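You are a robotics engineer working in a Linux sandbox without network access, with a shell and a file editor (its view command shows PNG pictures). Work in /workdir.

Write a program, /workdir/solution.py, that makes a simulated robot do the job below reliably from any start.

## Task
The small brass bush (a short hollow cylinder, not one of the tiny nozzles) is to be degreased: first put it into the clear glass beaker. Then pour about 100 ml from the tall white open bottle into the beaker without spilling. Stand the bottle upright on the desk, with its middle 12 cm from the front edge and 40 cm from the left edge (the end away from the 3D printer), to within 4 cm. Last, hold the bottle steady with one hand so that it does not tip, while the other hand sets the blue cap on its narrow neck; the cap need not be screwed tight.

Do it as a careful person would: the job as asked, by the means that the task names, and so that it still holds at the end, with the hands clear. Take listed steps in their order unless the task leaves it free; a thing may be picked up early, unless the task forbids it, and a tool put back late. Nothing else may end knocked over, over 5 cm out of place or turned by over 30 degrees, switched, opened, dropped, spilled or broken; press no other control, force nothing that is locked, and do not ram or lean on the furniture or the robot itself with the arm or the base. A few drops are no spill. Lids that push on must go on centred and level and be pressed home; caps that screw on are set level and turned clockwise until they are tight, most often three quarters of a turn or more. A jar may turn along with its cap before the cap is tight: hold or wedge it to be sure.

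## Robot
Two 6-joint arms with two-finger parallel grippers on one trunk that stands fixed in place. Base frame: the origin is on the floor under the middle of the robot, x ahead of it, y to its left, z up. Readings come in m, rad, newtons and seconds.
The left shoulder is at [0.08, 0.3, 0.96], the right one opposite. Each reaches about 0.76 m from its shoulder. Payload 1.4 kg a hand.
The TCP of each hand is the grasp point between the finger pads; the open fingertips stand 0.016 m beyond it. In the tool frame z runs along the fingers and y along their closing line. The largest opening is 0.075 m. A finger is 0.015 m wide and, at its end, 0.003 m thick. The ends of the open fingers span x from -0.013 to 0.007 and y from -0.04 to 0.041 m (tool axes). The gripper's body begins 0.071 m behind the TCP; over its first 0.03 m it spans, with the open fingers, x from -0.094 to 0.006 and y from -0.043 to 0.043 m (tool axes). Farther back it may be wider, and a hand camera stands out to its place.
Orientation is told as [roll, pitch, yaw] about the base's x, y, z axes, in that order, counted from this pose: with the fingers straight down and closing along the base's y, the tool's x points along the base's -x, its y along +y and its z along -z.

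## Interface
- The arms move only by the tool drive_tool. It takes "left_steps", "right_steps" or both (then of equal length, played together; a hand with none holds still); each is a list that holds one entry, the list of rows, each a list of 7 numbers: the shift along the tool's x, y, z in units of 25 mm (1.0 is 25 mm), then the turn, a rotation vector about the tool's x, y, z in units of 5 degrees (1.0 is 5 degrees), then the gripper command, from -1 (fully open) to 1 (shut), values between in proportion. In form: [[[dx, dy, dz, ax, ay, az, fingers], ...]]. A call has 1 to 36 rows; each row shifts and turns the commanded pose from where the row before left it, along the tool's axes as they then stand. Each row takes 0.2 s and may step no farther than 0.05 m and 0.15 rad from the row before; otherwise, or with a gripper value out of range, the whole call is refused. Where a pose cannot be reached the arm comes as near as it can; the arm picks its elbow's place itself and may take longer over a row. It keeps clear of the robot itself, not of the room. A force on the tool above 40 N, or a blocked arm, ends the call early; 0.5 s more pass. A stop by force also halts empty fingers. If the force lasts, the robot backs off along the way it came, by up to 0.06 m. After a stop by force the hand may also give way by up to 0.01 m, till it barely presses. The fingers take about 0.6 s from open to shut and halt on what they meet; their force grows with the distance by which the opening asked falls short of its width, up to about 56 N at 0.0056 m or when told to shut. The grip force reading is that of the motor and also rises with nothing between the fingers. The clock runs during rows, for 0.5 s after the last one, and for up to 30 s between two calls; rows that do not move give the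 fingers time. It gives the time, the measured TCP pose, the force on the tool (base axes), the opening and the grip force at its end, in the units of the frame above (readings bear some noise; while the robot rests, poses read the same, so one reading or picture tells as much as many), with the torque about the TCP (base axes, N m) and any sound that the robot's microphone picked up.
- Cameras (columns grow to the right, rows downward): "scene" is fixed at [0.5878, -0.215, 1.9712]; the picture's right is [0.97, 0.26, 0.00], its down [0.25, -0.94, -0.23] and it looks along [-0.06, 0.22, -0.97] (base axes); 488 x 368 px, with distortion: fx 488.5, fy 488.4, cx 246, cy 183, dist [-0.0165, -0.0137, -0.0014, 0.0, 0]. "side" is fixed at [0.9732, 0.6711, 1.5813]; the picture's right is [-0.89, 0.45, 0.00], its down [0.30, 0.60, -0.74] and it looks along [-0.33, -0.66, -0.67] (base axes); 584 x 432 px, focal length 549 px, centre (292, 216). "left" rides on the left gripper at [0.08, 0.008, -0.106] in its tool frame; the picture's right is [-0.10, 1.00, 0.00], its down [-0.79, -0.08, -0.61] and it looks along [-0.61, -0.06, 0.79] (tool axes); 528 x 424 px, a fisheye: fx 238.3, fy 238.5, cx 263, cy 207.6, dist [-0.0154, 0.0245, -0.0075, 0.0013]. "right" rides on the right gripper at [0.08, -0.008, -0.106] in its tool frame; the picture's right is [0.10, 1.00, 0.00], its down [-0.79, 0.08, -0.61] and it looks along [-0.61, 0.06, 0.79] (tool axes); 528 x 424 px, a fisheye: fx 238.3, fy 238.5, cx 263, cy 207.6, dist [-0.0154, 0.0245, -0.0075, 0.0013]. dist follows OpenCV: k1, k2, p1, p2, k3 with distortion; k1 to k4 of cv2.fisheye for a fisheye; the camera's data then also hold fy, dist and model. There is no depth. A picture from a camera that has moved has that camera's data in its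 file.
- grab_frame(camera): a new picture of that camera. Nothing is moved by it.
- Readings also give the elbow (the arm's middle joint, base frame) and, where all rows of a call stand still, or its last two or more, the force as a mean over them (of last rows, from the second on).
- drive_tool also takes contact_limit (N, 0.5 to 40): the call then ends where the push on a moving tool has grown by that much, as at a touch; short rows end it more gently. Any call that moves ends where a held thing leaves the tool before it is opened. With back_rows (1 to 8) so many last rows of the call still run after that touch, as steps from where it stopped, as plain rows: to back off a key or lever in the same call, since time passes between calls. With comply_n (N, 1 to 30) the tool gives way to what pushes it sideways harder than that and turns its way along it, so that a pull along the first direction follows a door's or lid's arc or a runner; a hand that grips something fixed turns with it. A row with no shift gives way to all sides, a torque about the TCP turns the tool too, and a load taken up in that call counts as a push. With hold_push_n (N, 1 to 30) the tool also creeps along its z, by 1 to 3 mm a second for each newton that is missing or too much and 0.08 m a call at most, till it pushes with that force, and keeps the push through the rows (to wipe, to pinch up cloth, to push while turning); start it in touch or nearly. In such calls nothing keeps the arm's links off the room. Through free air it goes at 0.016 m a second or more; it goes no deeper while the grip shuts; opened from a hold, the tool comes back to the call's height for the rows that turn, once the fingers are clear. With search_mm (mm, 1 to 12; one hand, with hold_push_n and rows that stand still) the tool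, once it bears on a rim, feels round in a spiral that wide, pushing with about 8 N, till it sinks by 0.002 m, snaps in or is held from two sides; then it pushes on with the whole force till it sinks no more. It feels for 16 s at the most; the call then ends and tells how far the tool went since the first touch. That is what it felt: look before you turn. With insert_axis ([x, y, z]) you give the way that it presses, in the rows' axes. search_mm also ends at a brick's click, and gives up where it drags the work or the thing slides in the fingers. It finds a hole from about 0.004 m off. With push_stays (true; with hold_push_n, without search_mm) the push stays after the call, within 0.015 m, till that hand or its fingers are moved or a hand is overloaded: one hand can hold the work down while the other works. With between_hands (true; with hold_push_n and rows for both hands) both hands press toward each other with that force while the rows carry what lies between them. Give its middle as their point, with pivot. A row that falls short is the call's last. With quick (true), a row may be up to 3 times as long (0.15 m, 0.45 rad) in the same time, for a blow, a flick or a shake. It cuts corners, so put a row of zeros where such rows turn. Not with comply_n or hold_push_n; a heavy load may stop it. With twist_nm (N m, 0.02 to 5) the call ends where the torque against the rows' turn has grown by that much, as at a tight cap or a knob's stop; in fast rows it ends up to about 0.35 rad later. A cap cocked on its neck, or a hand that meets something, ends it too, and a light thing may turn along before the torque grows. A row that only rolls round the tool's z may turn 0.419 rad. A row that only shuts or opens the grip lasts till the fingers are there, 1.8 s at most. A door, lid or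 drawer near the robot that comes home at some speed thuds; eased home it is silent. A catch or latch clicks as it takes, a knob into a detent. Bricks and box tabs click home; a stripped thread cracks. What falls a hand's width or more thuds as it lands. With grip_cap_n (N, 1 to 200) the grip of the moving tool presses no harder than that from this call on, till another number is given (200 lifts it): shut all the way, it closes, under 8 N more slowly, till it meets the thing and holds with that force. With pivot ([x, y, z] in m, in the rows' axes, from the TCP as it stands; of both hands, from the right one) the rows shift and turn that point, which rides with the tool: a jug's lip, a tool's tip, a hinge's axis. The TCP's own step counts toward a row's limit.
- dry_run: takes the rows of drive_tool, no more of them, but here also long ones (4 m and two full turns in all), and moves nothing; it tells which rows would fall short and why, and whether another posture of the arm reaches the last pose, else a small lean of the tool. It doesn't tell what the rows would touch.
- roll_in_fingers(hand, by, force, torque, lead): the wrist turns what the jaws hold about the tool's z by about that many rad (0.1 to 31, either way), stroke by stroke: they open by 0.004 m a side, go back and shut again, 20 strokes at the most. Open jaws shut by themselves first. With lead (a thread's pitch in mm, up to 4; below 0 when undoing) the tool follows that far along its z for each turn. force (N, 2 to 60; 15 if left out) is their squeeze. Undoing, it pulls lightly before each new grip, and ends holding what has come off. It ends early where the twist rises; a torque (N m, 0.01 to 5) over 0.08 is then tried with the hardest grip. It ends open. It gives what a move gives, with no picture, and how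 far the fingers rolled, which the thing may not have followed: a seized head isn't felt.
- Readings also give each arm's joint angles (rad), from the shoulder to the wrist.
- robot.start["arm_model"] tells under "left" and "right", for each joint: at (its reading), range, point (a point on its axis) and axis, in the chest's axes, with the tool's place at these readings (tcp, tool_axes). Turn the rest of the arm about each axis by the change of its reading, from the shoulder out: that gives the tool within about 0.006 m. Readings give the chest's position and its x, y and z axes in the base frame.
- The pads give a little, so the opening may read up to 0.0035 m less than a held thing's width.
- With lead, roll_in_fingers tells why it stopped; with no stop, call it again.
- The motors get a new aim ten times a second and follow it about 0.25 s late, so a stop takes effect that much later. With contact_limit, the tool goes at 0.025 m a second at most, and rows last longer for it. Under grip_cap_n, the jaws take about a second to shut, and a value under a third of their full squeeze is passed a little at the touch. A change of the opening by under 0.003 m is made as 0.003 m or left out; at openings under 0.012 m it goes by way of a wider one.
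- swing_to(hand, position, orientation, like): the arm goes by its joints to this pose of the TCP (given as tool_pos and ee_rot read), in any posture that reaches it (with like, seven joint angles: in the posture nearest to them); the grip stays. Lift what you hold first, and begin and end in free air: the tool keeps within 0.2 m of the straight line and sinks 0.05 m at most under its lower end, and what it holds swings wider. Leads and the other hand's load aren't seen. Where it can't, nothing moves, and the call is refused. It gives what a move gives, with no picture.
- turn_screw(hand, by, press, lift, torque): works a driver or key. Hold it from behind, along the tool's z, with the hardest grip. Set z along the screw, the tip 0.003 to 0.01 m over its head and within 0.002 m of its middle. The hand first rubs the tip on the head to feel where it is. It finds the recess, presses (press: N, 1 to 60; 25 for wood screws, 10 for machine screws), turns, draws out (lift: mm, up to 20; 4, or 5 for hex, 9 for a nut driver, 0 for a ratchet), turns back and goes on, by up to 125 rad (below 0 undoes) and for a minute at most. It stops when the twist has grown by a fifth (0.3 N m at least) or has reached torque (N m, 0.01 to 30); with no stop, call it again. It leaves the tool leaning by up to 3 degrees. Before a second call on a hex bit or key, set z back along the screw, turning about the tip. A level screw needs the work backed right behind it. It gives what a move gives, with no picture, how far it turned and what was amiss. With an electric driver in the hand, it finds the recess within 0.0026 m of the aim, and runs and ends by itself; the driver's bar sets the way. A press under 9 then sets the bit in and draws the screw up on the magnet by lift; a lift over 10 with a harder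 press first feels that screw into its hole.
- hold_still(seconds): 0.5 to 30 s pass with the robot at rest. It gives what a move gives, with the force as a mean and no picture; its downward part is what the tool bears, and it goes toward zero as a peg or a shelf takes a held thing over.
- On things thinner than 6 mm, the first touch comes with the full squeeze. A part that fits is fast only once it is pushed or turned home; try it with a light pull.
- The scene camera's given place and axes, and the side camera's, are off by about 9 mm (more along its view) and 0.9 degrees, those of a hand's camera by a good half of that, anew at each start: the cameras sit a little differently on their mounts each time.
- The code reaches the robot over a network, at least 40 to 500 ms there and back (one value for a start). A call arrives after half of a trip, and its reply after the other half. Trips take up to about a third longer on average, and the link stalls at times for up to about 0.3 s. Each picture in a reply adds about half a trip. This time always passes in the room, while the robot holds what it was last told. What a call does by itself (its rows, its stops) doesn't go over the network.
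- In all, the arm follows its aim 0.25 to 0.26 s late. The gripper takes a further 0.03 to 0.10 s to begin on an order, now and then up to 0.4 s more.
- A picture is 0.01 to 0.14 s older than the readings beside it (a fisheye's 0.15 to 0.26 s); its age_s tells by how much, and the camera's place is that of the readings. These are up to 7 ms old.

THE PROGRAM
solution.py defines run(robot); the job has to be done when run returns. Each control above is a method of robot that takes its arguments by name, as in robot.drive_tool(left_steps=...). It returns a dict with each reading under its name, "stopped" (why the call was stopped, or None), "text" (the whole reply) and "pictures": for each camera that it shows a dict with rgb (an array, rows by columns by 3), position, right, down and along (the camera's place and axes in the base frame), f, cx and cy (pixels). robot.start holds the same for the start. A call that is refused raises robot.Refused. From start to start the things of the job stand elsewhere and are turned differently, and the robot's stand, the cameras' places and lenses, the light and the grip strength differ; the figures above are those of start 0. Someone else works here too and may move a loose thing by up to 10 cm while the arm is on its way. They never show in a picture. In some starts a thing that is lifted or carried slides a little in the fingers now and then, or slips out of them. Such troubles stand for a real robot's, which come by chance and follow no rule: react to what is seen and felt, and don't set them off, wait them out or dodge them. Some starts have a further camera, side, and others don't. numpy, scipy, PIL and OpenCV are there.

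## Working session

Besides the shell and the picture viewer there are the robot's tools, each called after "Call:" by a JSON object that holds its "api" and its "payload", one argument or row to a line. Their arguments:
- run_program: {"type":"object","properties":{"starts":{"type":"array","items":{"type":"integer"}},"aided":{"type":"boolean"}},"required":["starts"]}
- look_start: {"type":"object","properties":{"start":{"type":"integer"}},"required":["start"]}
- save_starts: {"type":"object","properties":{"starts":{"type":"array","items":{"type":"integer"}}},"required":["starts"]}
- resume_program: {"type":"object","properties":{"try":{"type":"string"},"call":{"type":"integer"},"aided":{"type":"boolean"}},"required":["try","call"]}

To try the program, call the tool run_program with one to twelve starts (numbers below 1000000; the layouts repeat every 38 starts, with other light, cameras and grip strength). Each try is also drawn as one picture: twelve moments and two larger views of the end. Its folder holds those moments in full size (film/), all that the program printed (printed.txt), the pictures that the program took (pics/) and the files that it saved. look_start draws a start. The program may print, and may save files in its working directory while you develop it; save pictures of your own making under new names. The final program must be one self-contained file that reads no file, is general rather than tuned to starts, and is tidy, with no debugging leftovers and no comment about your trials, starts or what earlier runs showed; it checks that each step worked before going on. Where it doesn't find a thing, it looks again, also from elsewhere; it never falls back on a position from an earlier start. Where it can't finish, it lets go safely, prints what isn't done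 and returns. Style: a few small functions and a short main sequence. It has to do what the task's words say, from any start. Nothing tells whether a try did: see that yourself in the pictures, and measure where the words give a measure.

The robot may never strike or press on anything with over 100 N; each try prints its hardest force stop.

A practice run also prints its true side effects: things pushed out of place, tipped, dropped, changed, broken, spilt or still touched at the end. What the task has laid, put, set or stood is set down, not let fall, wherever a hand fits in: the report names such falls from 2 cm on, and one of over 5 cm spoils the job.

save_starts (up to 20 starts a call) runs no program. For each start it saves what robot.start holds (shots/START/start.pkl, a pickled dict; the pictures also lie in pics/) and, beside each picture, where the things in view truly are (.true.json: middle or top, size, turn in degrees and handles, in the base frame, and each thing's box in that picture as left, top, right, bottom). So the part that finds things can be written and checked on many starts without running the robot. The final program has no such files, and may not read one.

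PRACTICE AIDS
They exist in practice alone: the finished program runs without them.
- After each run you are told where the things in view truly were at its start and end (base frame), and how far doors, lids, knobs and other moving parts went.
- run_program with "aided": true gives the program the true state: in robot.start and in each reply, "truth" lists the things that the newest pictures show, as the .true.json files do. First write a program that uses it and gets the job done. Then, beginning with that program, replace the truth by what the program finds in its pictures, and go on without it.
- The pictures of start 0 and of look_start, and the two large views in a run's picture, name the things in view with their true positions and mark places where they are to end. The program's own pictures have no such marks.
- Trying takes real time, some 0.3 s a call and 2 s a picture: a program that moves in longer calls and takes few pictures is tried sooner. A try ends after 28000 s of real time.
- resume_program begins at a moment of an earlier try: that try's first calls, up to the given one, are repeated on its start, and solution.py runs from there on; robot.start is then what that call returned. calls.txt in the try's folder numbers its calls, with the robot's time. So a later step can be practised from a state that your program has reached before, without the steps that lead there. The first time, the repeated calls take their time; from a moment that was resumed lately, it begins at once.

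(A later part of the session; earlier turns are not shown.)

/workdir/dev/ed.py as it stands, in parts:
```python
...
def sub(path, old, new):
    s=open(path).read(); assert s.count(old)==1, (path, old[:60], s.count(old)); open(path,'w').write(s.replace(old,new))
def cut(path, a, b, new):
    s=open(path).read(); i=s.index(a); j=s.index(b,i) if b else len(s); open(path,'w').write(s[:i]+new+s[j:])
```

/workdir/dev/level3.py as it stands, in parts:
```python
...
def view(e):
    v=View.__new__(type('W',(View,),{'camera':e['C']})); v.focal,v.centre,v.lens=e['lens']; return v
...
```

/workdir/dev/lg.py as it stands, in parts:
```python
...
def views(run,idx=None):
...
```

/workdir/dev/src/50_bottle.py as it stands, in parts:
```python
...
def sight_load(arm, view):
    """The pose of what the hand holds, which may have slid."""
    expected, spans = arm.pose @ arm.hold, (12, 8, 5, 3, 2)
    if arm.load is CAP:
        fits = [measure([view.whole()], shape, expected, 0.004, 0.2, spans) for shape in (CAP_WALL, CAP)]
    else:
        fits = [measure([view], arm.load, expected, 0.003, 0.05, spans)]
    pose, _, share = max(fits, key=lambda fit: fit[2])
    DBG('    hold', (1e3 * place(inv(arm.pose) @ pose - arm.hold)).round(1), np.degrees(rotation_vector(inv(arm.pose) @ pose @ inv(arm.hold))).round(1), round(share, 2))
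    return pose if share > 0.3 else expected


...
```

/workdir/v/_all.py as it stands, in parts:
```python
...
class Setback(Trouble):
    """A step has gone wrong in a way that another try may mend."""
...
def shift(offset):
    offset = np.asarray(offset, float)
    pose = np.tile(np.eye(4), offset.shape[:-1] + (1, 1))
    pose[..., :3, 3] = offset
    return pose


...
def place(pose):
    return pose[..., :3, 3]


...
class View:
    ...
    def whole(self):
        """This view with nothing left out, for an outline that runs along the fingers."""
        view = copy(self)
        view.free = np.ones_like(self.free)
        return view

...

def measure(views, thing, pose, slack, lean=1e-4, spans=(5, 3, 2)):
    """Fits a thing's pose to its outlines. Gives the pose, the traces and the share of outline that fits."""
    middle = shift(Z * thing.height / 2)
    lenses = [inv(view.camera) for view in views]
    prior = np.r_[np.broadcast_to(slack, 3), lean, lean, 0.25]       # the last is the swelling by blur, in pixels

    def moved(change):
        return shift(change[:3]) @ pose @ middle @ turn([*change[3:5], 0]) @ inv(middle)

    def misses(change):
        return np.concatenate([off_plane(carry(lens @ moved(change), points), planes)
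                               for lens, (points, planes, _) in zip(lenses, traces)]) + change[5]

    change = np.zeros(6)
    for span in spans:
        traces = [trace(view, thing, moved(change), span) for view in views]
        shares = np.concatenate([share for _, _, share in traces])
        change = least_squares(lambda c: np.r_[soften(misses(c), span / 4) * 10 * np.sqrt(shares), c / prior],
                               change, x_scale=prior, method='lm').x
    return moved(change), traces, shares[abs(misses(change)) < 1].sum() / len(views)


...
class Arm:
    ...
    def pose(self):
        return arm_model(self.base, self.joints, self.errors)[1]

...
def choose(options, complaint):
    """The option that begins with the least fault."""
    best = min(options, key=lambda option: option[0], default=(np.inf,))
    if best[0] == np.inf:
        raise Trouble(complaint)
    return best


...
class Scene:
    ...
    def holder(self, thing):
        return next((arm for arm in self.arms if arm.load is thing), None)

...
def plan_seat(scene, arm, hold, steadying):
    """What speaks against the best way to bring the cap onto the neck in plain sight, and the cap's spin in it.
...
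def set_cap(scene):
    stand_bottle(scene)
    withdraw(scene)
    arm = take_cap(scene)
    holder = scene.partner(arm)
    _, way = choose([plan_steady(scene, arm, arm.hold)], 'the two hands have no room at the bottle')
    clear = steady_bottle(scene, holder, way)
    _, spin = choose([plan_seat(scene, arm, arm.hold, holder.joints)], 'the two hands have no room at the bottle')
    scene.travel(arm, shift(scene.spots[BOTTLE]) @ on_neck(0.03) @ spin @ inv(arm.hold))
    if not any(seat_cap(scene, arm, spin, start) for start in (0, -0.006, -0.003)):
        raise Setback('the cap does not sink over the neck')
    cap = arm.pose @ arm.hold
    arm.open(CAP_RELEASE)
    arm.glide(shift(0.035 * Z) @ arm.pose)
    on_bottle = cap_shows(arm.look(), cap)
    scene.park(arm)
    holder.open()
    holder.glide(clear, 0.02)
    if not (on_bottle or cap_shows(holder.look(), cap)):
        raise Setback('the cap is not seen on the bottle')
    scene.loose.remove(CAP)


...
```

```bash
cd /workdir; cat dev/src/30_scene.py; grep -n "def choose" -A12 dev/src/*.py;  grep -n "def best_of" -A6 dev/src/*.py; sed -n '175,273p' dev/src/50_bottle.py; cat dev/ed.py
```

```text
# ---------------------------------------------------------------- the desk

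WORK_AREA = np.array([[0.15, -0.36], [0.9, 0.36]])
DESK_MIDDLE = np.array([0.17, -0.3, 0.0])           # from the desk's front left corner


def on_desk(point):
    return np.array([point[0], point[1], DESK_HEIGHT])


def edge_contrast(views, axis, level, span, outward):
    """How clearly, in the best view, the dark desk ends along each line at which coordinate axis has a level."""
    points = np.zeros((len(level), 40, 3)) + DESK_HEIGHT * Z
    points[..., axis], points[..., 1 - axis] = level[:, None], np.linspace(*span, 40)
    best = 0
    for view in views:
        inner, outer = (view.project(points + side * outward * np.eye(3)[axis]) for side in (-0.006, 0.006))
        above = (level - place(view.camera)[axis]) * outward > 0
        weight = sample(view.free, inner) * sample(view.free, outer) * above[:, None]
        shade = view.logs.mean(-1)
        best = np.maximum(best, weight * np.clip(2 * (sample(shade, outer) - sample(shade, inner)), 0, 1))
    return best


def find_corner(views):
    """The desk's front left corner; or None."""
    fronts = np.arange(0.05, 0.6, 0.002)
    depthwise = (edge_contrast(views, 0, fronts, (-0.15, 0.2), -1).mean(-1)
                 + edge_contrast(views, 0, fronts + DESK_DEPTH, (-0.05, 0.2), 1).mean(-1))
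    front = fronts[depthwise > 0.9 * depthwise.max()].mean()
    lefts = np.arange(0.1, 0.55, 0.002)
    sideways = edge_contrast(views, 1, lefts, (front + 0.05, front + DESK_DEPTH - 0.05), 1)
    unbroken = np.quantile(sideways, 0.3, axis=-1) > 0.4
    if depthwise.max() < 0.6 or not unbroken.any():
        return None
    return np.array([front, lefts[unbroken & (lefts < lefts[unbroken][0] + 0.02)].mean(), DESK_HEIGHT])


class Scene:
    """Where the things stand, and the views that tell so."""

    def __init__(self, arms):
        self.arms, self.views, self.sightings = arms, [], []
        self.spots, self.corner, self.setbacks = {}, None, 0
        self.beaker_home = None                         # where the beaker stood, while it is slid aside
        self.loose = [BOTTLE, CAP, BUSH, BEAKER]        # the things that are either on the desk or in a hand

    def refit(self, scales=(1,)):
        calibrate(self.arms, self.views, self.sightings, scales)

    def sight(self, view, thing, spot, slack=0.004):
        """Enters the thing's outline in this view as evidence, if it shows well at that spot."""
        pose, (seen,), share = measure([view], thing, shift(spot), slack)
        if share > 0.4:
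            self.sightings.append((view, spot, seen))
        return place(pose) if share > 0.4 else None

    def first_fit(self):
        """Calibrates from scratch by the two things that a single picture shows for sure."""
        self.sightings = []
        self.refit((8, 4, 2, 1))
        for thing in (CAP, BOTTLE):
            finds = []
            for view in self.views:
                foot, score = search([view], thing, *WORK_AREA, width=3.5)
                pose, (seen,), share = measure([view], thing, shift(foot), 0.02, spans=(8, 5, 3, 2))
                if score > 0.5 and share > 0.5:
                    finds.append((view, place(pose), seen))
            if finds:
                spot = on_desk(np.median([foot for _, foot, _ in finds], axis=0))
                self.sightings += [(view, spot, seen) for view, foot, seen in finds if norm(foot - spot) < 0.07]
        self.refit((4, 2, 1))

    def study(self):
        """Finds the desk and the things in all views so far. Tells whether none is missing."""
        self.first_fit()
        self.corner = find_corner(self.views)
        if self.corner is None:
            return False
        self.spots, self.sightings = {}, []
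        for thing in self.loose:
            spot, score = search(self.views, thing, *self.desk_area(), taken=self.taken(thing))
            DBG(thing.name, round(score, 2), end=' ')
            if score > 0.35:
                self.spots[thing] = spot
                for view in self.views:
                    self.sight(view, thing, spot)
        self.refit()
        return len(self.spots) == len(self.loose)

    def desk_area(self):
        return self.corner[:2] + [0, -0.66], self.corner[:2] + [DESK_DEPTH, 0]

    def taken(self, but):
        """Where the other things leave no room for this one. The bush has room in the beaker."""
        return [(spot, thing.radius) for thing, spot in self.spots.items()
                if thing is not but and {but, thing} != {BUSH, BEAKER}]

    def space(self, arm, skip=(), more=(), other=None):
        """What the arm must keep clear of. other may give the other arm's joints and hand as they will be."""
        if self.corner is None:
            blocks = [box((0.15, -1, 0), (1, 1, 0.9))]
        else:
            blocks = [*FURNISHINGS + np.r_[self.corner, np.zeros(4)]]
        for thing, spot in self.spots.items():
            if thing not in skip:
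                blocks += [post(*spot[:2], radius, height, spot[2]) for radius, height in thing.profile[1::2]]
        partner = self.partner(arm)
        balls = arm_balls(partner, *other or (partner.joints, partner.hand))
        return Space(arm, [TRUNK, *blocks, *more], balls, self.setbacks)

    def partner(self, arm):
        return self.arms[1 - self.arms.index(arm)]

    def holder(self, thing):
        return next((arm for arm in self.arms if arm.load is thing), None)

    def free_arms(self):
        return [arm for arm in self.arms if arm.load is None]

    def travel(self, arm, pose, speed=1.0):
        """Takes the hand to the pose by a clear way."""
        for _ in range(3):
            route = self.space(arm).route(pose, arm.hand)
            if route is None:
                break
            if all(arm.follow(joints, speed) for joints in route if abs(joints - arm.joints).max() > 0.03):
                return arm.settle(pose, 0.004, 3)
        raise Setback(f'the {arm.name} arm finds no clear way')

    def park(self, arm):
        arm.rise()
        self.travel(arm, posture(arm, *PARKED))

    def find(self, view, thing, foot, lead=None):
        """The thing's foot near the given one, and its trace; or None.

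        With lead, a place farther off is taken instead if its match is better by that much.
        """
        if thing is BEAKER and BOTTLE in self.spots:
            view = view.without(self.spots[BOTTLE] + thing_points(BOTTLE))
        width = np.clip(0.9 / norm(foot - place(view.camera)), 2, 6)
        near, score = search([view], thing, foot[:2] - 0.012, foot[:2] + 0.012, width)
        places = [([near, foot] if thing.tint == GREY else [near], score)]      # the light wall can mislead the search
        if lead and score + lead < 1 and sample(view.free, view.project(foot + thing_points(thing))).mean() > 0.3:
            taken = [*self.taken(thing), (on_desk(place(view.camera)), 0.04)]
            other, rival = search([view], thing, foot[:2] - 0.13, foot[:2] + 0.13, width, taken)
            if rival > score + 0.1: DBG('    find', thing.name, round(score, 2), round(rival, 2), (other - foot).round(3))
            if rival > max(score + lead, 0.55):
                places.insert(0, ([other], rival))
        for starts, score in places:
            fits = [measure([view], thing, shift(start), 0.005, spans=(8, 5, 3, 2)) for start in starts]
            pose, (seen,), share = max(fits, key=lambda fit: fit[2])
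            self.last = round(score, 2), round(share, 2); DBG(end='')
            enough = np.interp(score, (0.8, 0.9), (0.42 if lead else 0.25, 0.05))      # a toppled thing fits badly
            if share > enough and max(score, share - 0.25) > (0.35 if norm(place(pose) - foot) < 0.015 else 0.55):
                return place(pose), seen
        return None

    def watch(self, arm, target):
        """Takes a picture and learns from it. Makes sure that the target is where it was."""
        view, expected = arm.look(), self.spots[target].copy()
        for thing, spot in list(self.spots.items()):
            found = self.find(view, thing, spot, 0.2 if thing is target else 0.45)
            if thing is target: DBG('    watch', thing.name, *self.last, found and (1e3 * (found[0] - spot)).round(1))
            if found:
                if norm(found[0] - spot) > (0.02 if thing is target else 0.03):
                    DBG('  MOVED', thing.name, (found[0] - spot).round(3))
                    self.spots[thing] = on_desk(found[0])
                self.sightings.append((view, self.spots[thing], found[1]))
            elif thing is target:
                del self.spots[thing]
        self.views.append(view)
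        self.refit()
        if target not in self.spots or norm(self.spots[target] - expected) > 0.015:
            raise Setback(f'the {target.name} is not where it was')

    def glance(self, arm, thing, foot):
        """The foot of a thing close by, as seen from where the hand is now; None if it is not there."""
        view = arm.look()
        found = self.find(view, thing, foot)
        DBG('    glance', thing.name, *self.last, found and (1e3 * (found[0] - foot)).round(1), 'elbow', np.degrees(arm.joints[2]).round())
        if not found:
            return None
        change, sight = found[0] - foot, unit(foot - place(view.camera))
        change -= 0.7 * (change @ sight) * sight        # a picture tells the bearing better than the range
        return foot + change if norm(change) < 0.012 else None

    def seek(self, thing):
        """Looks all over the desk for a thing that is not where it was."""
        for lookouts in LOOKOUTS:
            for arm in self.arms:
                if arm.load is BOTTLE:
                    continue
                if arm.load is None:
                    arm.open()
                views = []
                for lookout in lookouts:
                    with suppress(Setback):
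                        self.travel(arm, posture(arm, *lookout))
                        views.append(arm.look())
                self.park(arm)
                spot, score = search(views, thing, *self.desk_area(), taken=self.taken(thing)) if views else (None, 0)
                DBG('  seek', thing.name, arm.name, score, spot)
                if score > 0.56:
                    self.spots[thing] = spot
                    return
        raise Trouble(f'the {thing.name} is not found')


# ---------------------------------------------------------------- survey

# Poses of the left hand, mirrored for the right one: x, y, z, and yaw and tilt in degrees.
PARKED = (0.27, 0.33, 1.03, 0, 12)
LOOKOUTS = (((0.28, 0.17, 1.0, -18, 10), (0.42, 0.02, 1.0, -12, 20), (0.52, 0.12, 1.0, -62, 30)),
            ((0.4, 0.2, 1.0, -35, 20), (0.54, 0.1, 0.99, -5, 38), (0.42, -0.03, 0.98, -35, 30)))


def posture(arm, x, y, z, yaw, tilt):
    return shift([x, y * arm.side, z]) @ pointing(radians(yaw) * arm.side, radians(tilt))


def sight_fingertips(scene, arm):
    """Holds the fingers up against the wall, open and shut, to learn how the camera sits."""
    for across in (0.08, 0.02, 0.14):
        arm.follow(arm.joints_for(posture(arm, 0.48, across * arm.side, 0.99, -5, 50)))
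        for width in (0, FULL_OPENING):
            arm.open(width)
            view = arm.look()
            arm.tips += fingertips(view)
        scene.views.append(view)
        if len(arm.tips) >= 3:
            break


def survey(scene):
    """Looks over the desk with both hands, from more places if need be, until all things are found."""
    for arm in scene.arms:
        arm.glide(posture(arm, *PARKED), speed=1.0)
    for lookouts in LOOKOUTS:
        for arm in scene.arms:
            for lookout in lookouts:
                arm.follow(arm.joints_for(posture(arm, *lookout)))
                scene.views.append(arm.look())
            if not arm.tips:
                sight_fingertips(scene, arm)
            arm.follow(arm.joints_for(posture(arm, *PARKED)))
        if scene.study():
            return
    raise Trouble('not all things are found')
dev/src/28_plan.py:84:def choose(options, complaint):
dev/src/28_plan.py-85-    """The option that begins with the least fault."""
dev/src/28_plan.py-86-    best = min(options, key=lambda option: option[0], default=(np.inf,))
dev/src/28_plan.py-87-    if best[0] == np.inf:
dev/src/28_plan.py-88-        raise Trouble(complaint)
dev/src/28_plan.py-89-    return best
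dev/src/28_plan.py-90-
dev/src/28_plan.py-91-
dev/src/28_plan.py-92-class Space:
dev/src/28_plan.py-93-    """What one arm has to keep clear of: the desk, some blocks and the other arm.
dev/src/28_plan.py-94-
dev/src/28_plan.py-95-    After setbacks, chance has a say among good ways, so that each try differs from the last.
dev/src/28_plan.py-96-    """
dev/src/28_plan.py:79:def best_of(faults, ways):
dev/src/28_plan.py-80-    """The least fault and its way."""
dev/src/28_plan.py-81-    return (faults.min(), ways[faults.argmin()]) if len(faults) else (np.inf, None)
dev/src/28_plan.py-82-
dev/src/28_plan.py-83-
dev/src/28_plan.py-84-def choose(options, complaint):
dev/src/28_plan.py-85-    """The option that begins with the least fault."""
    """Posts the other hand as a lookout. Gives the tool's pose as a function of the bottle's tipping, in degrees."""
    watcher = scene.partner(arm)
    watcher.open()
    withdraw(scene)
    check_hold(arm)
    _, mouth, spin = choose([plan_pour(scene, arm, arm.hold)], 'the bottle cannot be brought over the beaker')
    bottles = shift(scene.spots[BEAKER]) @ tipped(mouth, spin, POUR_ANGLES)
    _, lookout = choose([plan_watch(scene, watcher, bottles)], 'there is no place to watch the beaker from')
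    scene.travel(watcher, lookout)
    scene.watch(watcher, BEAKER)
    return lambda angle: shift(scene.spots[BEAKER]) @ tipped(mouth, spin, radians(angle)) @ inv(arm.hold)


def pour(scene):
    slide_back(scene)
    arm = pick_up(scene, BOTTLE, plan_bottle, 40)
    tool = prepare_pour(scene, arm)
    watcher, foot = scene.partner(arm), scene.spots[BEAKER]
    scene.travel(arm, tool(30), 0.6)
    arm.reach(tool(np.arange(35, 56, 5)), 0.5)
    check_hold(arm)
    arm.settle(tool(55), 0.003, 3)
    view = watcher.look()
    found = scene.find(view, BEAKER, foot, 0.2)
    DBG('  beaker', *scene.last, found and (1e3 * (found[0] - foot)).round(1))
    poured = fill(arm, watcher, Gauge(view, found[0]), tool) if found and norm(found[0] - foot) < 0.012 else None
    arm.reach(tool(np.arange(48, -1, -8)), 0.6)
    arm.reach(shift(0.02 * Z) @ tool(0), 0.6)
    if poured is None:
        del scene.spots[BEAKER]
        raise Setback('the beaker is not under the bottle')
    print(f'Poured about {poured:.0f} ml.')
    if poured < 0.65 * WANTED_ML:
        raise Trouble('too little has run into the beaker')


# ---------------------------------------------------------------- setting down

def hold_aside(scene, arm):
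    """Takes the upright bottle out of the other arm's way."""
    spin, x, y, z = grid(radians(np.arange(0, 360, 15)), (0.32, 0.38, 0.44, 0.5), (0.2, 0.26, 0.32, 0.38),
                         (0.04, 0.08, 0.12))
    poses = shift(np.c_[x, y * arm.side, z + DESK_HEIGHT]) @ turn(Z, spin) @ inv(arm.hold)
    faults = (risk(scene.space(arm).margins(poses[:, None], arm.hand) - 0.005) + 0.2 * z - 0.5 * y
              + 0.05 * abs(arm.joints_for(poses)[:, 4]))
    i = faults.argmin(); DBG('  aside', faults[i].round(2), x[i], y[i], z[i], np.degrees(arm.joints_for(poses[i])).round())
    scene.travel(arm, choose([best_of(faults, poses)], 'there is no room for the bottle')[1], 0.6)


def withdraw(scene):
    """Takes the hands out of the way, the higher one first. Shut fingers without a load open."""
    for arm in sorted(scene.arms, key=lambda arm: (arm.load is BOTTLE, -place(arm.pose)[2])):
        if arm.load is None and arm.grip == 1:
            arm.open(arm.opening + 0.03)
        with suppress(Trouble):
            if arm.load is BOTTLE:
                hold_aside(scene, arm)
            else:
                scene.park(arm)


def set_down(scene, arm, aim, leeway):
    """Stands the load on the desk near the aim and lets go of it."""
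    thing, plan = arm.load, plan_stand(scene, arm, arm.hand, aim, leeway)
    _, (above, down, away) = choose([plan], f'the {thing.name} cannot be set down')
    scene.travel(arm, above, 0.6)
    upright = shift(on_desk(place(down @ arm.hold))) @ turn(Z, rotation_vector(down @ arm.hold)[2])
    check_hold(arm)
    down = upright @ inv(arm.hold)
    arm.glide(shift(0.01 * Z) @ down, 0.015)
    arm.settle(shift(0.005 * Z) @ down, 0.002, 3)
    DBG('  above', (1e3 * place(arm.pose - down)).round(1))
    arm.land(shift(0.005 * Z) @ down)
    DBG('  down', (1e3 * place(arm.pose - down)).round(1))
    scene.spots[thing] = on_desk(place(arm.pose @ arm.hold))
    arm.open(arm.opening + 0.02)
    DBG('  opened', (1e3 * place(arm.pose - down)).round(1))
    arm.glide(away, 0.02)


def at_goal(scene):
    return BOTTLE in scene.spots and norm(scene.spots[BOTTLE] - scene.corner - GOAL) < 0.028


def stand_bottle(scene):
    """Stands the bottle at its goal, unless it is there. The cap is taken up first, as it may lie in the way."""
    if at_goal(scene):
        return
    pick_up(scene, CAP, plan_cap, 22)
    withdraw(scene)
    arm = pick_up(scene, BOTTLE, lambda scene: plan_bottle(scene, pouring=False), 40)
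    corner = find_corner(scene.views)
    DBG('  corner', scene.corner.round(3), corner)
    if corner is not None and norm(corner - scene.corner) < 0.03:
        scene.corner = corner
    set_down(scene, arm, scene.corner + GOAL, 0.012)
    scene.watch(arm, BOTTLE)
    if not at_goal(scene):
        raise Setback('the bottle does not stand at its place')
G,V,A,P,S,T,B,C,M=['/workdir/dev/src/'+f for f in ('10_geom.py','20_see.py','25_arm.py','28_plan.py','30_scene.py','40_steps.py','50_bottle.py','60_cap.py','70_main.py')]
def sub(path, old, new):
    s=open(path).read(); assert s.count(old)==1, (path, old[:60], s.count(old)); open(path,'w').write(s.replace(old,new))
def cut(path, a, b, new):
    s=open(path).read(); i=s.index(a); j=s.index(b,i) if b else len(s); open(path,'w').write(s[:i]+new+s[j:])
```

```bash
cd /workdir; python3 - <<'E'
import sys; sys.path.insert(0,'dev')
from ed import *
sub(V,'''def measure(views, thing, pose, slack, lean=1e-4, spans=(5, 3, 2)):
    """Fits a thing's pose to its outlines. Gives the pose, the traces and the share of outline that fits."""
''','''def measure(views, thing, pose, slack, lean=1e-4, spans=(5, 3, 2), axes=np.eye(3)):
    """Fits a thing's pose to its outlines. Gives the pose, the traces and the share of outline that fits.

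    slack tells how far along each of the axes the thing may be from the given pose, lean by how much it may tip.
    """
''')
sub(V,"return shift(change[:3]) @ pose @ middle","return shift(axes @ change[:3]) @ pose @ middle")
cut(B,"    expected, spans = arm.pose @ arm.hold, (12, 8, 5, 3, 2)","    pose, _, share = max(fits",'''    expected = arm.pose @ arm.hold
    if arm.load is CAP:             # the jaws keep it centred between them
        expected = arm.pose @ shift(-Y * place(arm.hold @ shift(Z * CAP.height / 2))) @ arm.hold
        fits = [measure([view.whole()], shape, expected, (0.004, 0.0006, 0.004), 0.2, spans, arm.pose[:3, :3])
                for shape in (CAP_WALL, CAP) for spans in ((12, 8, 5, 3, 2), (8, 5, 3, 2))]
    else:
        fits = [measure([view], arm.load, expected, 0.003, 0.05, (12, 8, 5, 3, 2))]
''')
sub(C,"""    _, spin = choose([plan_seat(scene, arm, arm.hold, holder.joints)], 'the two hands have no room at the bottle')
""","""    fault, spin = plan_seat(scene, arm, arm.hold, holder.joints)
    if fault == np.inf:
        raise Setback('the steadying hand leaves no room for the cap')
""")
E
sed -n 119,134p dev/src/50_bottle.py
cat > dev/t71.py <<'E'
from lg import *
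import glob,os
from multiprocessing import Pool
mid=lambda h: 1e3*place(h@shift(Z*.008))
def one(run):
    out=[];seen=set()
    try: vs=views(run)
    except Exception as e: return []
    for v in vs:
        hold=v.state['hold'][v.arm.name=='right']
        if hold is None or not .029<v.opening<.035 or 'cap' in v.state['spots']: continue
        key=hold.tobytes()
        if key in seen: continue
        seen.add(key)
        P=v.arm.pose; v.arm.load=CAP; v.arm.hold=hold
        e=P@hold
        a=max((measure([v.whole()],s,e,.004,.2,(12,8,5,3,2)) for s in (CAP_WALL,CAP)),key=lambda f:f[2])
        b=sight_load(v.arm,v)
        out.append('%s %3d n%d prev %s old %s %.2f new %s'%(run,v.i,len(seen),mid(hold).round(1),mid(inv(P)@a[0]).round(1),a[2],mid(inv(P)@b).round(1)))
        if len(out)>=3: break
    return out
if __name__=='__main__':
    runs=sorted(os.path.basename(r) for r in glob.glob('runs/0*') if r[5:8]>='020' and os.path.exists(r+'/log.pkl'))
    with Pool(os.cpu_count()) as p:
        for o in p.map(one,runs):
            for l in o[::2]: print(l)
E
time python3 dev/t71.py 2>&1 | head -70
```

```text
def sight_load(arm, view):
    """The pose of what the hand holds, which may have slid."""
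    expected = arm.pose @ arm.hold
    if arm.load is CAP:             # the jaws keep it centred between them
        expected = arm.pose @ shift(-Y * place(arm.hold @ shift(Z * CAP.height / 2))) @ arm.hold
        fits = [measure([view.whole()], shape, expected, (0.004, 0.0006, 0.004), 0.2, spans, arm.pose[:3, :3])
                for shape in (CAP_WALL, CAP) for spans in ((12, 8, 5, 3, 2), (8, 5, 3, 2))]
    else:
        fits = [measure([view], arm.load, expected, 0.003, 0.05, (12, 8, 5, 3, 2))]
    pose, _, share = max(fits, key=lambda fit: fit[2])
    DBG('    hold', (1e3 * place(inv(arm.pose) @ pose - arm.hold)).round(1), np.degrees(rotation_vector(inv(arm.pose) @ pose @ inv(arm.hold))).round(1), round(share, 2))
    return pose if share > 0.3 else expected


def check_hold(arm):
    view = arm.look()
021_start118  48 n1 prev [  5.4   0.9   7.6] old [  6.0  -1.0   6.4] 0.66 new [  6.4  -0.8   6.0]
021_start122  56 n1 prev [  0.7   2.8  11.1] old [  1.4  -0.2  11.3] 0.75 new [  1.5  -0.2  11.2]
021_start126  54 n1 prev [  3.5   0.5   8.9] old [  2.5  -1.5  10.3] 0.75 new [  2.8  -1.3   9.7]
021_start131  58 n1 prev [  3.9  -1.6   9.3] old [  4.9  -0.4   8.0] 0.65 new [  4.9  -0.2   8.1]
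021_start132  52 n1 prev [  2.8   1.0   8.2] old [  7.9  -0.1   7.8] 0.73 new [  7.9  -0.1   7.7]
021_start133  48 n1 prev [  4.6   2.3   9.6] old [  6.1   0.4   6.9] 0.74 new [  6.2   0.3   6.8]
021_start134  50 n1 prev [  2.1   2.7   9.1] old [  4.6  -1.1   8.3] 0.57 new [  4.8  -1.0   8.0]
021_start135  50 n1 prev [  4.7  -0.7   9.9] old [  6.4   0.4   7.8] 0.66 new [  6.2   0.3   7.9]
021_start135  66 n3 prev [  4.7  -0.3  10.4] old [  6.2  -0.4   8.0] 0.67 new [  6.6  -0.2   7.6]
021_start137  48 n1 prev [  2.4  -0.0   9.5] old [  2.7   0.6   8.6] 0.66 new [  2.8   0.1   8.9]
022_start138  48 n1 prev [  2.9   2.0   9.6] old [  3.1  -1.5   9.6] 0.74 new [  3.7  -1.0   8.3]
022_start139  50 n1 prev [  3.6  -0.7   7.9] old [  6.9   0.2   5.0] 0.72 new [  7.0   0.2   4.9]
022_start139  65 n3 prev [  6.6   0.2  12.0] old [  6.9   0.2   5.7] 0.67 new [  7.0   0.1   5.5]
022_start141  49 n1 prev [  4.1   1.4   9.7] old [  9.5  -0.1   9.8] 0.66 new [  9.6  -0.1   9.6]
022_start142  48 n1 prev [  1.5   0.7   9.7] old [  3.2  -0.3  10.8] 0.68 new [  3.4  -0.2  11.1]
022_start143  47 n1 prev [  2.5   1.0   9.1] old [  3.8  -0.8   9.1] 0.73 new [  4.3  -0.5   8.1]
022_start145  48 n1 prev [  2.1   0.6   9.9] old [  3.7  -0.7   9.3] 0.66 new [  4.0  -0.5   9.2]
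022_start145  63 n3 prev [  2.9   0.6  10.2] old [  3.7  -0.4   9.1] 0.70 new [  3.8  -0.3   8.9]
022_start146  49 n1 prev [  3.4  -0.3   9.0] old [  4.3  -0.2   7.1] 0.70 new [  4.4  -0.1   6.9]
022_start147  49 n1 prev [  3.6   0.8   9.9] old [  4.3   0.4   7.7] 0.73 new [  4.3   0.4   8.1]
022_start147  64 n3 prev [  3.2   1.4  10.1] old [  4.5   0.8   8.1] 0.77 new [  4.3   0.7   8.2]
022_start148  48 n1 prev [  0.9   2.1  10.6] old [  3.0  -0.9  10.8] 0.64 new [  3.6  -0.6   9.7]
022_start150  54 n1 prev [  1.8   0.9  10.1] old [ 10.6   0.2   6.0] 0.60 new [ 10.7   0.1   5.8]
022_start151  52 n1 prev [  0.9   3.5  11.1] old [  1.5  -0.5  11.9] 0.72 new [  1.5  -0.4  12.0]
022_start151  67 n3 prev [  2.0   1.2  11.2] old [  2.2  -0.4  12.0] 0.69 new [  2.2  -0.4  11.9]
022_start157  49 n1 prev [  3.4   0.4  10.1] old [  9.1   0.7  10.5] 0.85 new [  8.9   0.6  11.0]
023_start152  48 n1 prev [  0.8   0.8   9.5] old [  3.0  -0.8  10.9] 0.71 new [  3.2  -0.7  10.7]
023_start153  49 n1 prev [  2.2   2.2  10.5] old [  4.2   1.3   9.6] 0.75 new [  3.4   0.9  11.1]
023_start154  48 n1 prev [  0.9   2.1  12.1] old [  1.0   0.3  12.3] 0.51 new [  0.9   0.3  12.4]
023_start155  48 n1 prev [  2.6  -1.1   8.9] old [  3.0   0.7  10.3] 0.70 new [  3.4   0.5   9.5]
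023_start158  48 n1 prev [  4.2   0.8   9.5] old [  5.2  -0.3   9.1] 0.55 new [  5.6  -0.2   8.7]
023_start159  48 n1 prev [  2.0   0.8  11.5] old [  3.1  -1.1   9.8] 0.63 new [  3.3  -0.9   8.6]
023_start161  48 n1 prev [  3.7   0.2   9.0] old [  2.2  -0.8   9.7] 0.60 new [  3.2  -0.7   9.3]
023_start161  57 n3 prev [  2.5  -0.4   9.6] old [  3.6   1.2   8.0] 0.63 new [  3.9   1.0   7.6]
023_start163  50 n1 prev [  1.8  -2.6  10.0] old [  3.9   0.7   8.9] 0.70 new [  4.1   0.6   8.6]
023_start165  57 n1 prev [  2.3   2.1  10.0] old [  2.8  -0.2  10.0] 0.80 new [  2.8  -0.2   9.8]
023_start166  52 n1 prev [  1.4   2.0  10.4] old [  3.8  -0.7  11.0] 0.57 new [  4.0  -0.6  10.8]
023_start168  47 n1 prev [  2.6  -0.7   8.7] old [  2.1  -0.6  10.4] 0.57 new [  1.9  -0.3  10.8]
023_start178  48 n1 prev [  0.8   1.4  12.2] old [  1.3  -1.0  14.5] 0.65 new [  2.0  -0.6  13.5]
028_start238  51 n1 prev [  1.2  -1.2   9.6] old [  2.0   0.7   9.0] 0.59 new [  2.3   0.6   9.5]
028_start243  48 n1 prev [  2.5   3.6   9.7] old [  4.4  -0.9  12.2] 0.74 new [  4.7  -0.7  11.7]
028_start250  52 n1 prev [  1.8   2.2  11.8] old [  3.7   0.7   9.9] 0.69 new [  3.3   0.5  10.4]
028_start250  67 n3 prev [  4.0   0.3   9.3] old [  4.0   0.5   8.9] 0.68 new [  4.0   0.4   9.5]
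028_start253  50 n1 prev [  2.1   0.1   9.3] old [  4.5   0.3   7.2] 0.66 new [  4.6   0.2   7.0]
028_start258  54 n1 prev [  2.5   0.4   9.7] old [  3.3  -0.2   7.9] 0.74 new [  3.3  -0.3   7.8]
028_start263  49 n1 prev [  0.7  -0.1   9.4] old [  2.6   0.9  12.3] 0.55 new [  3.2   0.6  11.3]
033_start680190  61 n1 prev [  3.1   1.0   8.9] old [  4.4   0.3   6.6] 0.59 new [  4.6   0.2   6.2]
033_start757006  59 n1 prev [  1.5   3.3  10.6] old [  2.8  -0.2  11.0] 0.75 new [  2.9  -0.1  11.3]
033_start757006  74 n3 prev [  2.5  -0.1  11.1] old [  3.0  -0.0  10.9] 0.74 new [  2.9   0.0  10.9]
033_start926603  52 n1 prev [  4.6  -0.1   8.8] old [  8.0   0.1  10.7] 0.69 new [  8.1   0.1  10.5]
035_start232  59 n1 prev [  4.0   0.7   9.2] old [  5.8   0.9   7.3] 0.76 new [  5.4   0.7   8.1]
035_start237  60 n1 prev [  3.3   1.7   8.0] old [  6.8  -1.2  11.1] 0.69 new [  7.6  -1.0  10.4]
035_start237  73 n3 prev [  6.4  -0.9  10.5] old [  6.5  -0.9  10.6] 0.63 new [  6.8  -0.7  10.0]
035_start246  59 n1 prev [  3.2  -1.4   8.9] old [  3.6   0.1   8.9] 0.63 new [  3.6   0.0   9.0]
035_start252  58 n1 prev [  1.8   1.2  10.3] old [  2.7  -0.9  10.8] 0.74 new [  2.6  -0.8  11.0]
035_start253  60 n1 prev [  3.0  -0.9   9.7] old [  5.8  -6.9   6.1] 0.48 new [  4.9  -0.1   5.8]
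035_start253  75 n3 prev [  6.6 -14.0   4.8] old [  7.5 -14.1   5.7] 0.43 new [  5.9  -0.2   4.7]
035_start263  61 n1 prev [  2.8  -0.5   8.8] old [  4.3   0.9   8.6] 0.53 new [  4.8   0.6   7.6]
real	3m6.735s
user	5m10.012s
sys	0m18.553s
```

```bash
cd /workdir; sed -i 's/(0.004, 0.0006, 0.004)/(0.004, 0.001, 0.004)/' dev/src/50_bottle.py; sed -i "s/r\[5:8\]>='020'/r[5:8]>='035'/" dev/t71.py; python3 dev/t71.py; grep -h "slide \|TRUE MOVE beaker" runs/035_start{263,246,232,252,237}/dbg.txt | cut -c1-90; cat dev/final.py; cat dev/mk.sh
```

```text
035_start232  59 n1 prev [  4.0   0.7   9.2] old [  5.8   0.9   7.3] 0.76 new [  5.6   0.8   7.7]
035_start237  60 n1 prev [  3.3   1.7   8.0] old [  6.8  -1.2  11.1] 0.69 new [  7.0  -1.1  10.2]
035_start237  73 n3 prev [  6.4  -0.9  10.5] old [  6.5  -0.9  10.6] 0.63 new [  6.6  -0.8  10.4]
035_start246  59 n1 prev [  3.2  -1.4   8.9] old [  3.6   0.1   8.9] 0.63 new [  3.6   0.1   9.0]
035_start252  58 n1 prev [  1.8   1.2  10.3] old [  2.7  -0.9  10.8] 0.74 new [  2.7  -0.9  10.8]
035_start253  60 n1 prev [  3.0  -0.9   9.7] old [  5.8  -6.9   6.1] 0.48 new [  4.9  -0.1   5.7]
035_start253  75 n3 prev [  6.6 -14.0   4.8] old [  7.5 -14.1   5.7] 0.43 new [  6.0  -0.3   4.5]
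035_start263  61 n1 prev [  2.8  -0.5   8.8] old [  4.3   0.9   8.6] 0.53 new [  4.6   0.7   8.1]
  slide left [0.002 -0.054 0] yaw,tilt [-18 55]
  TRUE MOVE beaker [3 -52 0] [0.632 0.068 0.797] 0
  slide left [0.055 0.095 0] yaw,tilt [-22 55]
  TRUE MOVE beaker [51 91 0] [0.683 0.159 0.797] 0
  slide left [-0.05 -0.093 0] yaw,tilt [-13 55]
  TRUE MOVE beaker [-44 -91 0] [0.639 0.068 0.797] 0
  slide left [0.018 0.038 0] yaw,tilt [-25 55]
  TRUE MOVE beaker [16 40 0] [0.623 0.082 0.797] 0
  slide left [-0.045 -0.078 0] yaw,tilt [-21 55]
  TRUE MOVE beaker [-40 -75 0] [0.583 0.007 0.797] 0
  slide left [0.049 0.067 0] yaw,tilt [-30 55]
  TRUE MOVE beaker [48 63 0] [0.631 0.07 0.797] 0
  slide left [0.074 -0.002 0] yaw,tilt [-19 55]
  TRUE MOVE beaker [75 -3 0] [0.622 0.123 0.797] 0
  slide left [-0.035 -0.061 0] yaw,tilt [-17 55]
  TRUE MOVE beaker [-33 -55 0] [0.589 0.068 0.797] 0
  slide left [0.028 0.051 0] yaw,tilt [-24 55]
  TRUE MOVE beaker [26 47 0] [0.615 0.115 0.797] 0
  slide left [0.036 0.094 0] yaw,tilt [-34 55]
  TRUE MOVE beaker [35 89 0] [0.591 0.049 0.797] 0
  slide left [-0.078 -0.045 0] yaw,tilt [-25 55]
  TRUE MOVE beaker [-77 -43 0] [0.514 0.006 0.797] 0
  slide left [0.077 0.042 0] yaw,tilt [-33 55]
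  TRUE MOVE beaker [74 39 0] [0.587 0.045 0.797] 0
  slide left [0.073 -0.001 0] yaw,tilt [-22 55]
  TRUE MOVE beaker [70 -5 0] [0.639 0.084 0.797] 0
  slide left [-0.095 -0.055 0] yaw,tilt [-20 55]
  TRUE MOVE beaker [-92 -50 0] [0.547 0.034 0.797] 0
  slide left [0.093 0.051 0] yaw,tilt [-29 55]
  TRUE MOVE beaker [90 45 0] [0.637 0.079 0.797] 0
# builds the final program: dev/src without the DBG lines
import glob,re,ast,sys,builtins
src=''.join(open(f).read() for f in sorted(glob.glob('/workdir/dev/src/*.py')))
src=''.join(l for l in src.splitlines(True) if 'DBG(' not in l)
src=re.sub(r'\n{4,}','\n\n\n',src)
out=sys.argv[1] if len(sys.argv)>1 else '/workdir/solution.py'
open(out,'w').write(src); tree=ast.parse(src)
loads={n.id for n in ast.walk(tree) if isinstance(n,ast.Name) and isinstance(n.ctx,ast.Load)}|{n.attr for n in ast.walk(tree) if isinstance(n,ast.Attribute) and isinstance(n.ctx,ast.Load)}
defs=set()
for n in ast.walk(tree):
    if isinstance(n,(ast.FunctionDef,ast.ClassDef)): defs.add(n.name)
    if isinstance(n,(ast.Import,ast.ImportFrom)): defs|={a.asname or a.name for a in n.names}
    if isinstance(n,ast.Name) and isinstance(n.ctx,ast.Store): defs.add(n.id)
    if isinstance(n,ast.Attribute) and isinstance(n.ctx,ast.Store): defs.add(n.attr)
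print('unused:',sorted(d for d in defs-loads if not d.startswith('_')))
for f in ast.walk(tree):
    if isinstance(f,ast.FunctionDef):
        st={n.id for n in ast.walk(f) if isinstance(n,ast.Name) and isinstance(n.ctx,ast.Store)}|{a.arg for a in f.args.args}
        ld={n.id for n in ast.walk(f) if isinstance(n,ast.Name) and isinstance(n.ctx,ast.Load)}
        if st-ld-{'_','self'}: print(' in',f.name,st-ld-{'_','self'})
        if f.end_lineno-f.lineno>=28: print(' long',f.name,f.end_lineno-f.lineno+1)
L=src.split('\n'); print(len(L),'lines; longest',max(map(len,L)),'; over 120:',sum(len(l)>120 for l in L))
#!/bin/sh
cd /workdir; cat dev/src/*.py ${1:+dev/$1.py} dev/rec.py > solution.py; python3 -m py_compile solution.py
```

```bash
cd /workdir; sh dev/mk.sh; (timeout 500 python3 dev/mock.py 25 2>&1 | tail -5) ; python3 dev/final.py; grep -c DBG solution.py; python3 -c "
import random; random.seed(); print([random.randrange(1000,1000000) for _ in range(24)])"; ls runs | grep -v mock | sed 's/.*_start//' | sort -n | uniq | tr '\n' ' '
```

```text
Poured about 96 ml.
  grip cap [-4.978 -4.027 10.48]
  grip bottle [0.1987 -1.545 94.79]
The job is done.
mock 25 calls 203 pics 66 cpu 96 | bush in True ml 91 goal off 4 seated True held [None, None]
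unused: ['run']
 long seat_cap 35
1737 lines; longest 120 ; over 120: 0
0
[745069, 277089, 819358, 861235, 738858, 148258, 575551, 694923, 140465, 105656, 162587, 62628, 235839, 767822, 214287, 591450, 407416, 993823, 102258, 608152, 583943, 310904, 631365, 136761]
0 1 2 3 4 5 6 8 9 11 13 14 17 20 23 26 30 32 38 40 45 47 48 51 54 63 68 73 92 118 119 122 126 129 131 132 133 134 135 136 137 138 139 141 142 143 145 146 147 148 150 151 152 153 154 155 157 158 159 161 163 165 166 168 177 178 182 187 199 200 206 208 215 219 225 232 237 238 243 246 250 252 253 258 263 17632 125425 236667 294461 336963 350205 358571 385292 403288 462608 489169 495473 632063 670085 677179 680190 692772 757006 763840 876892 885604 926603 993325 995198 
```

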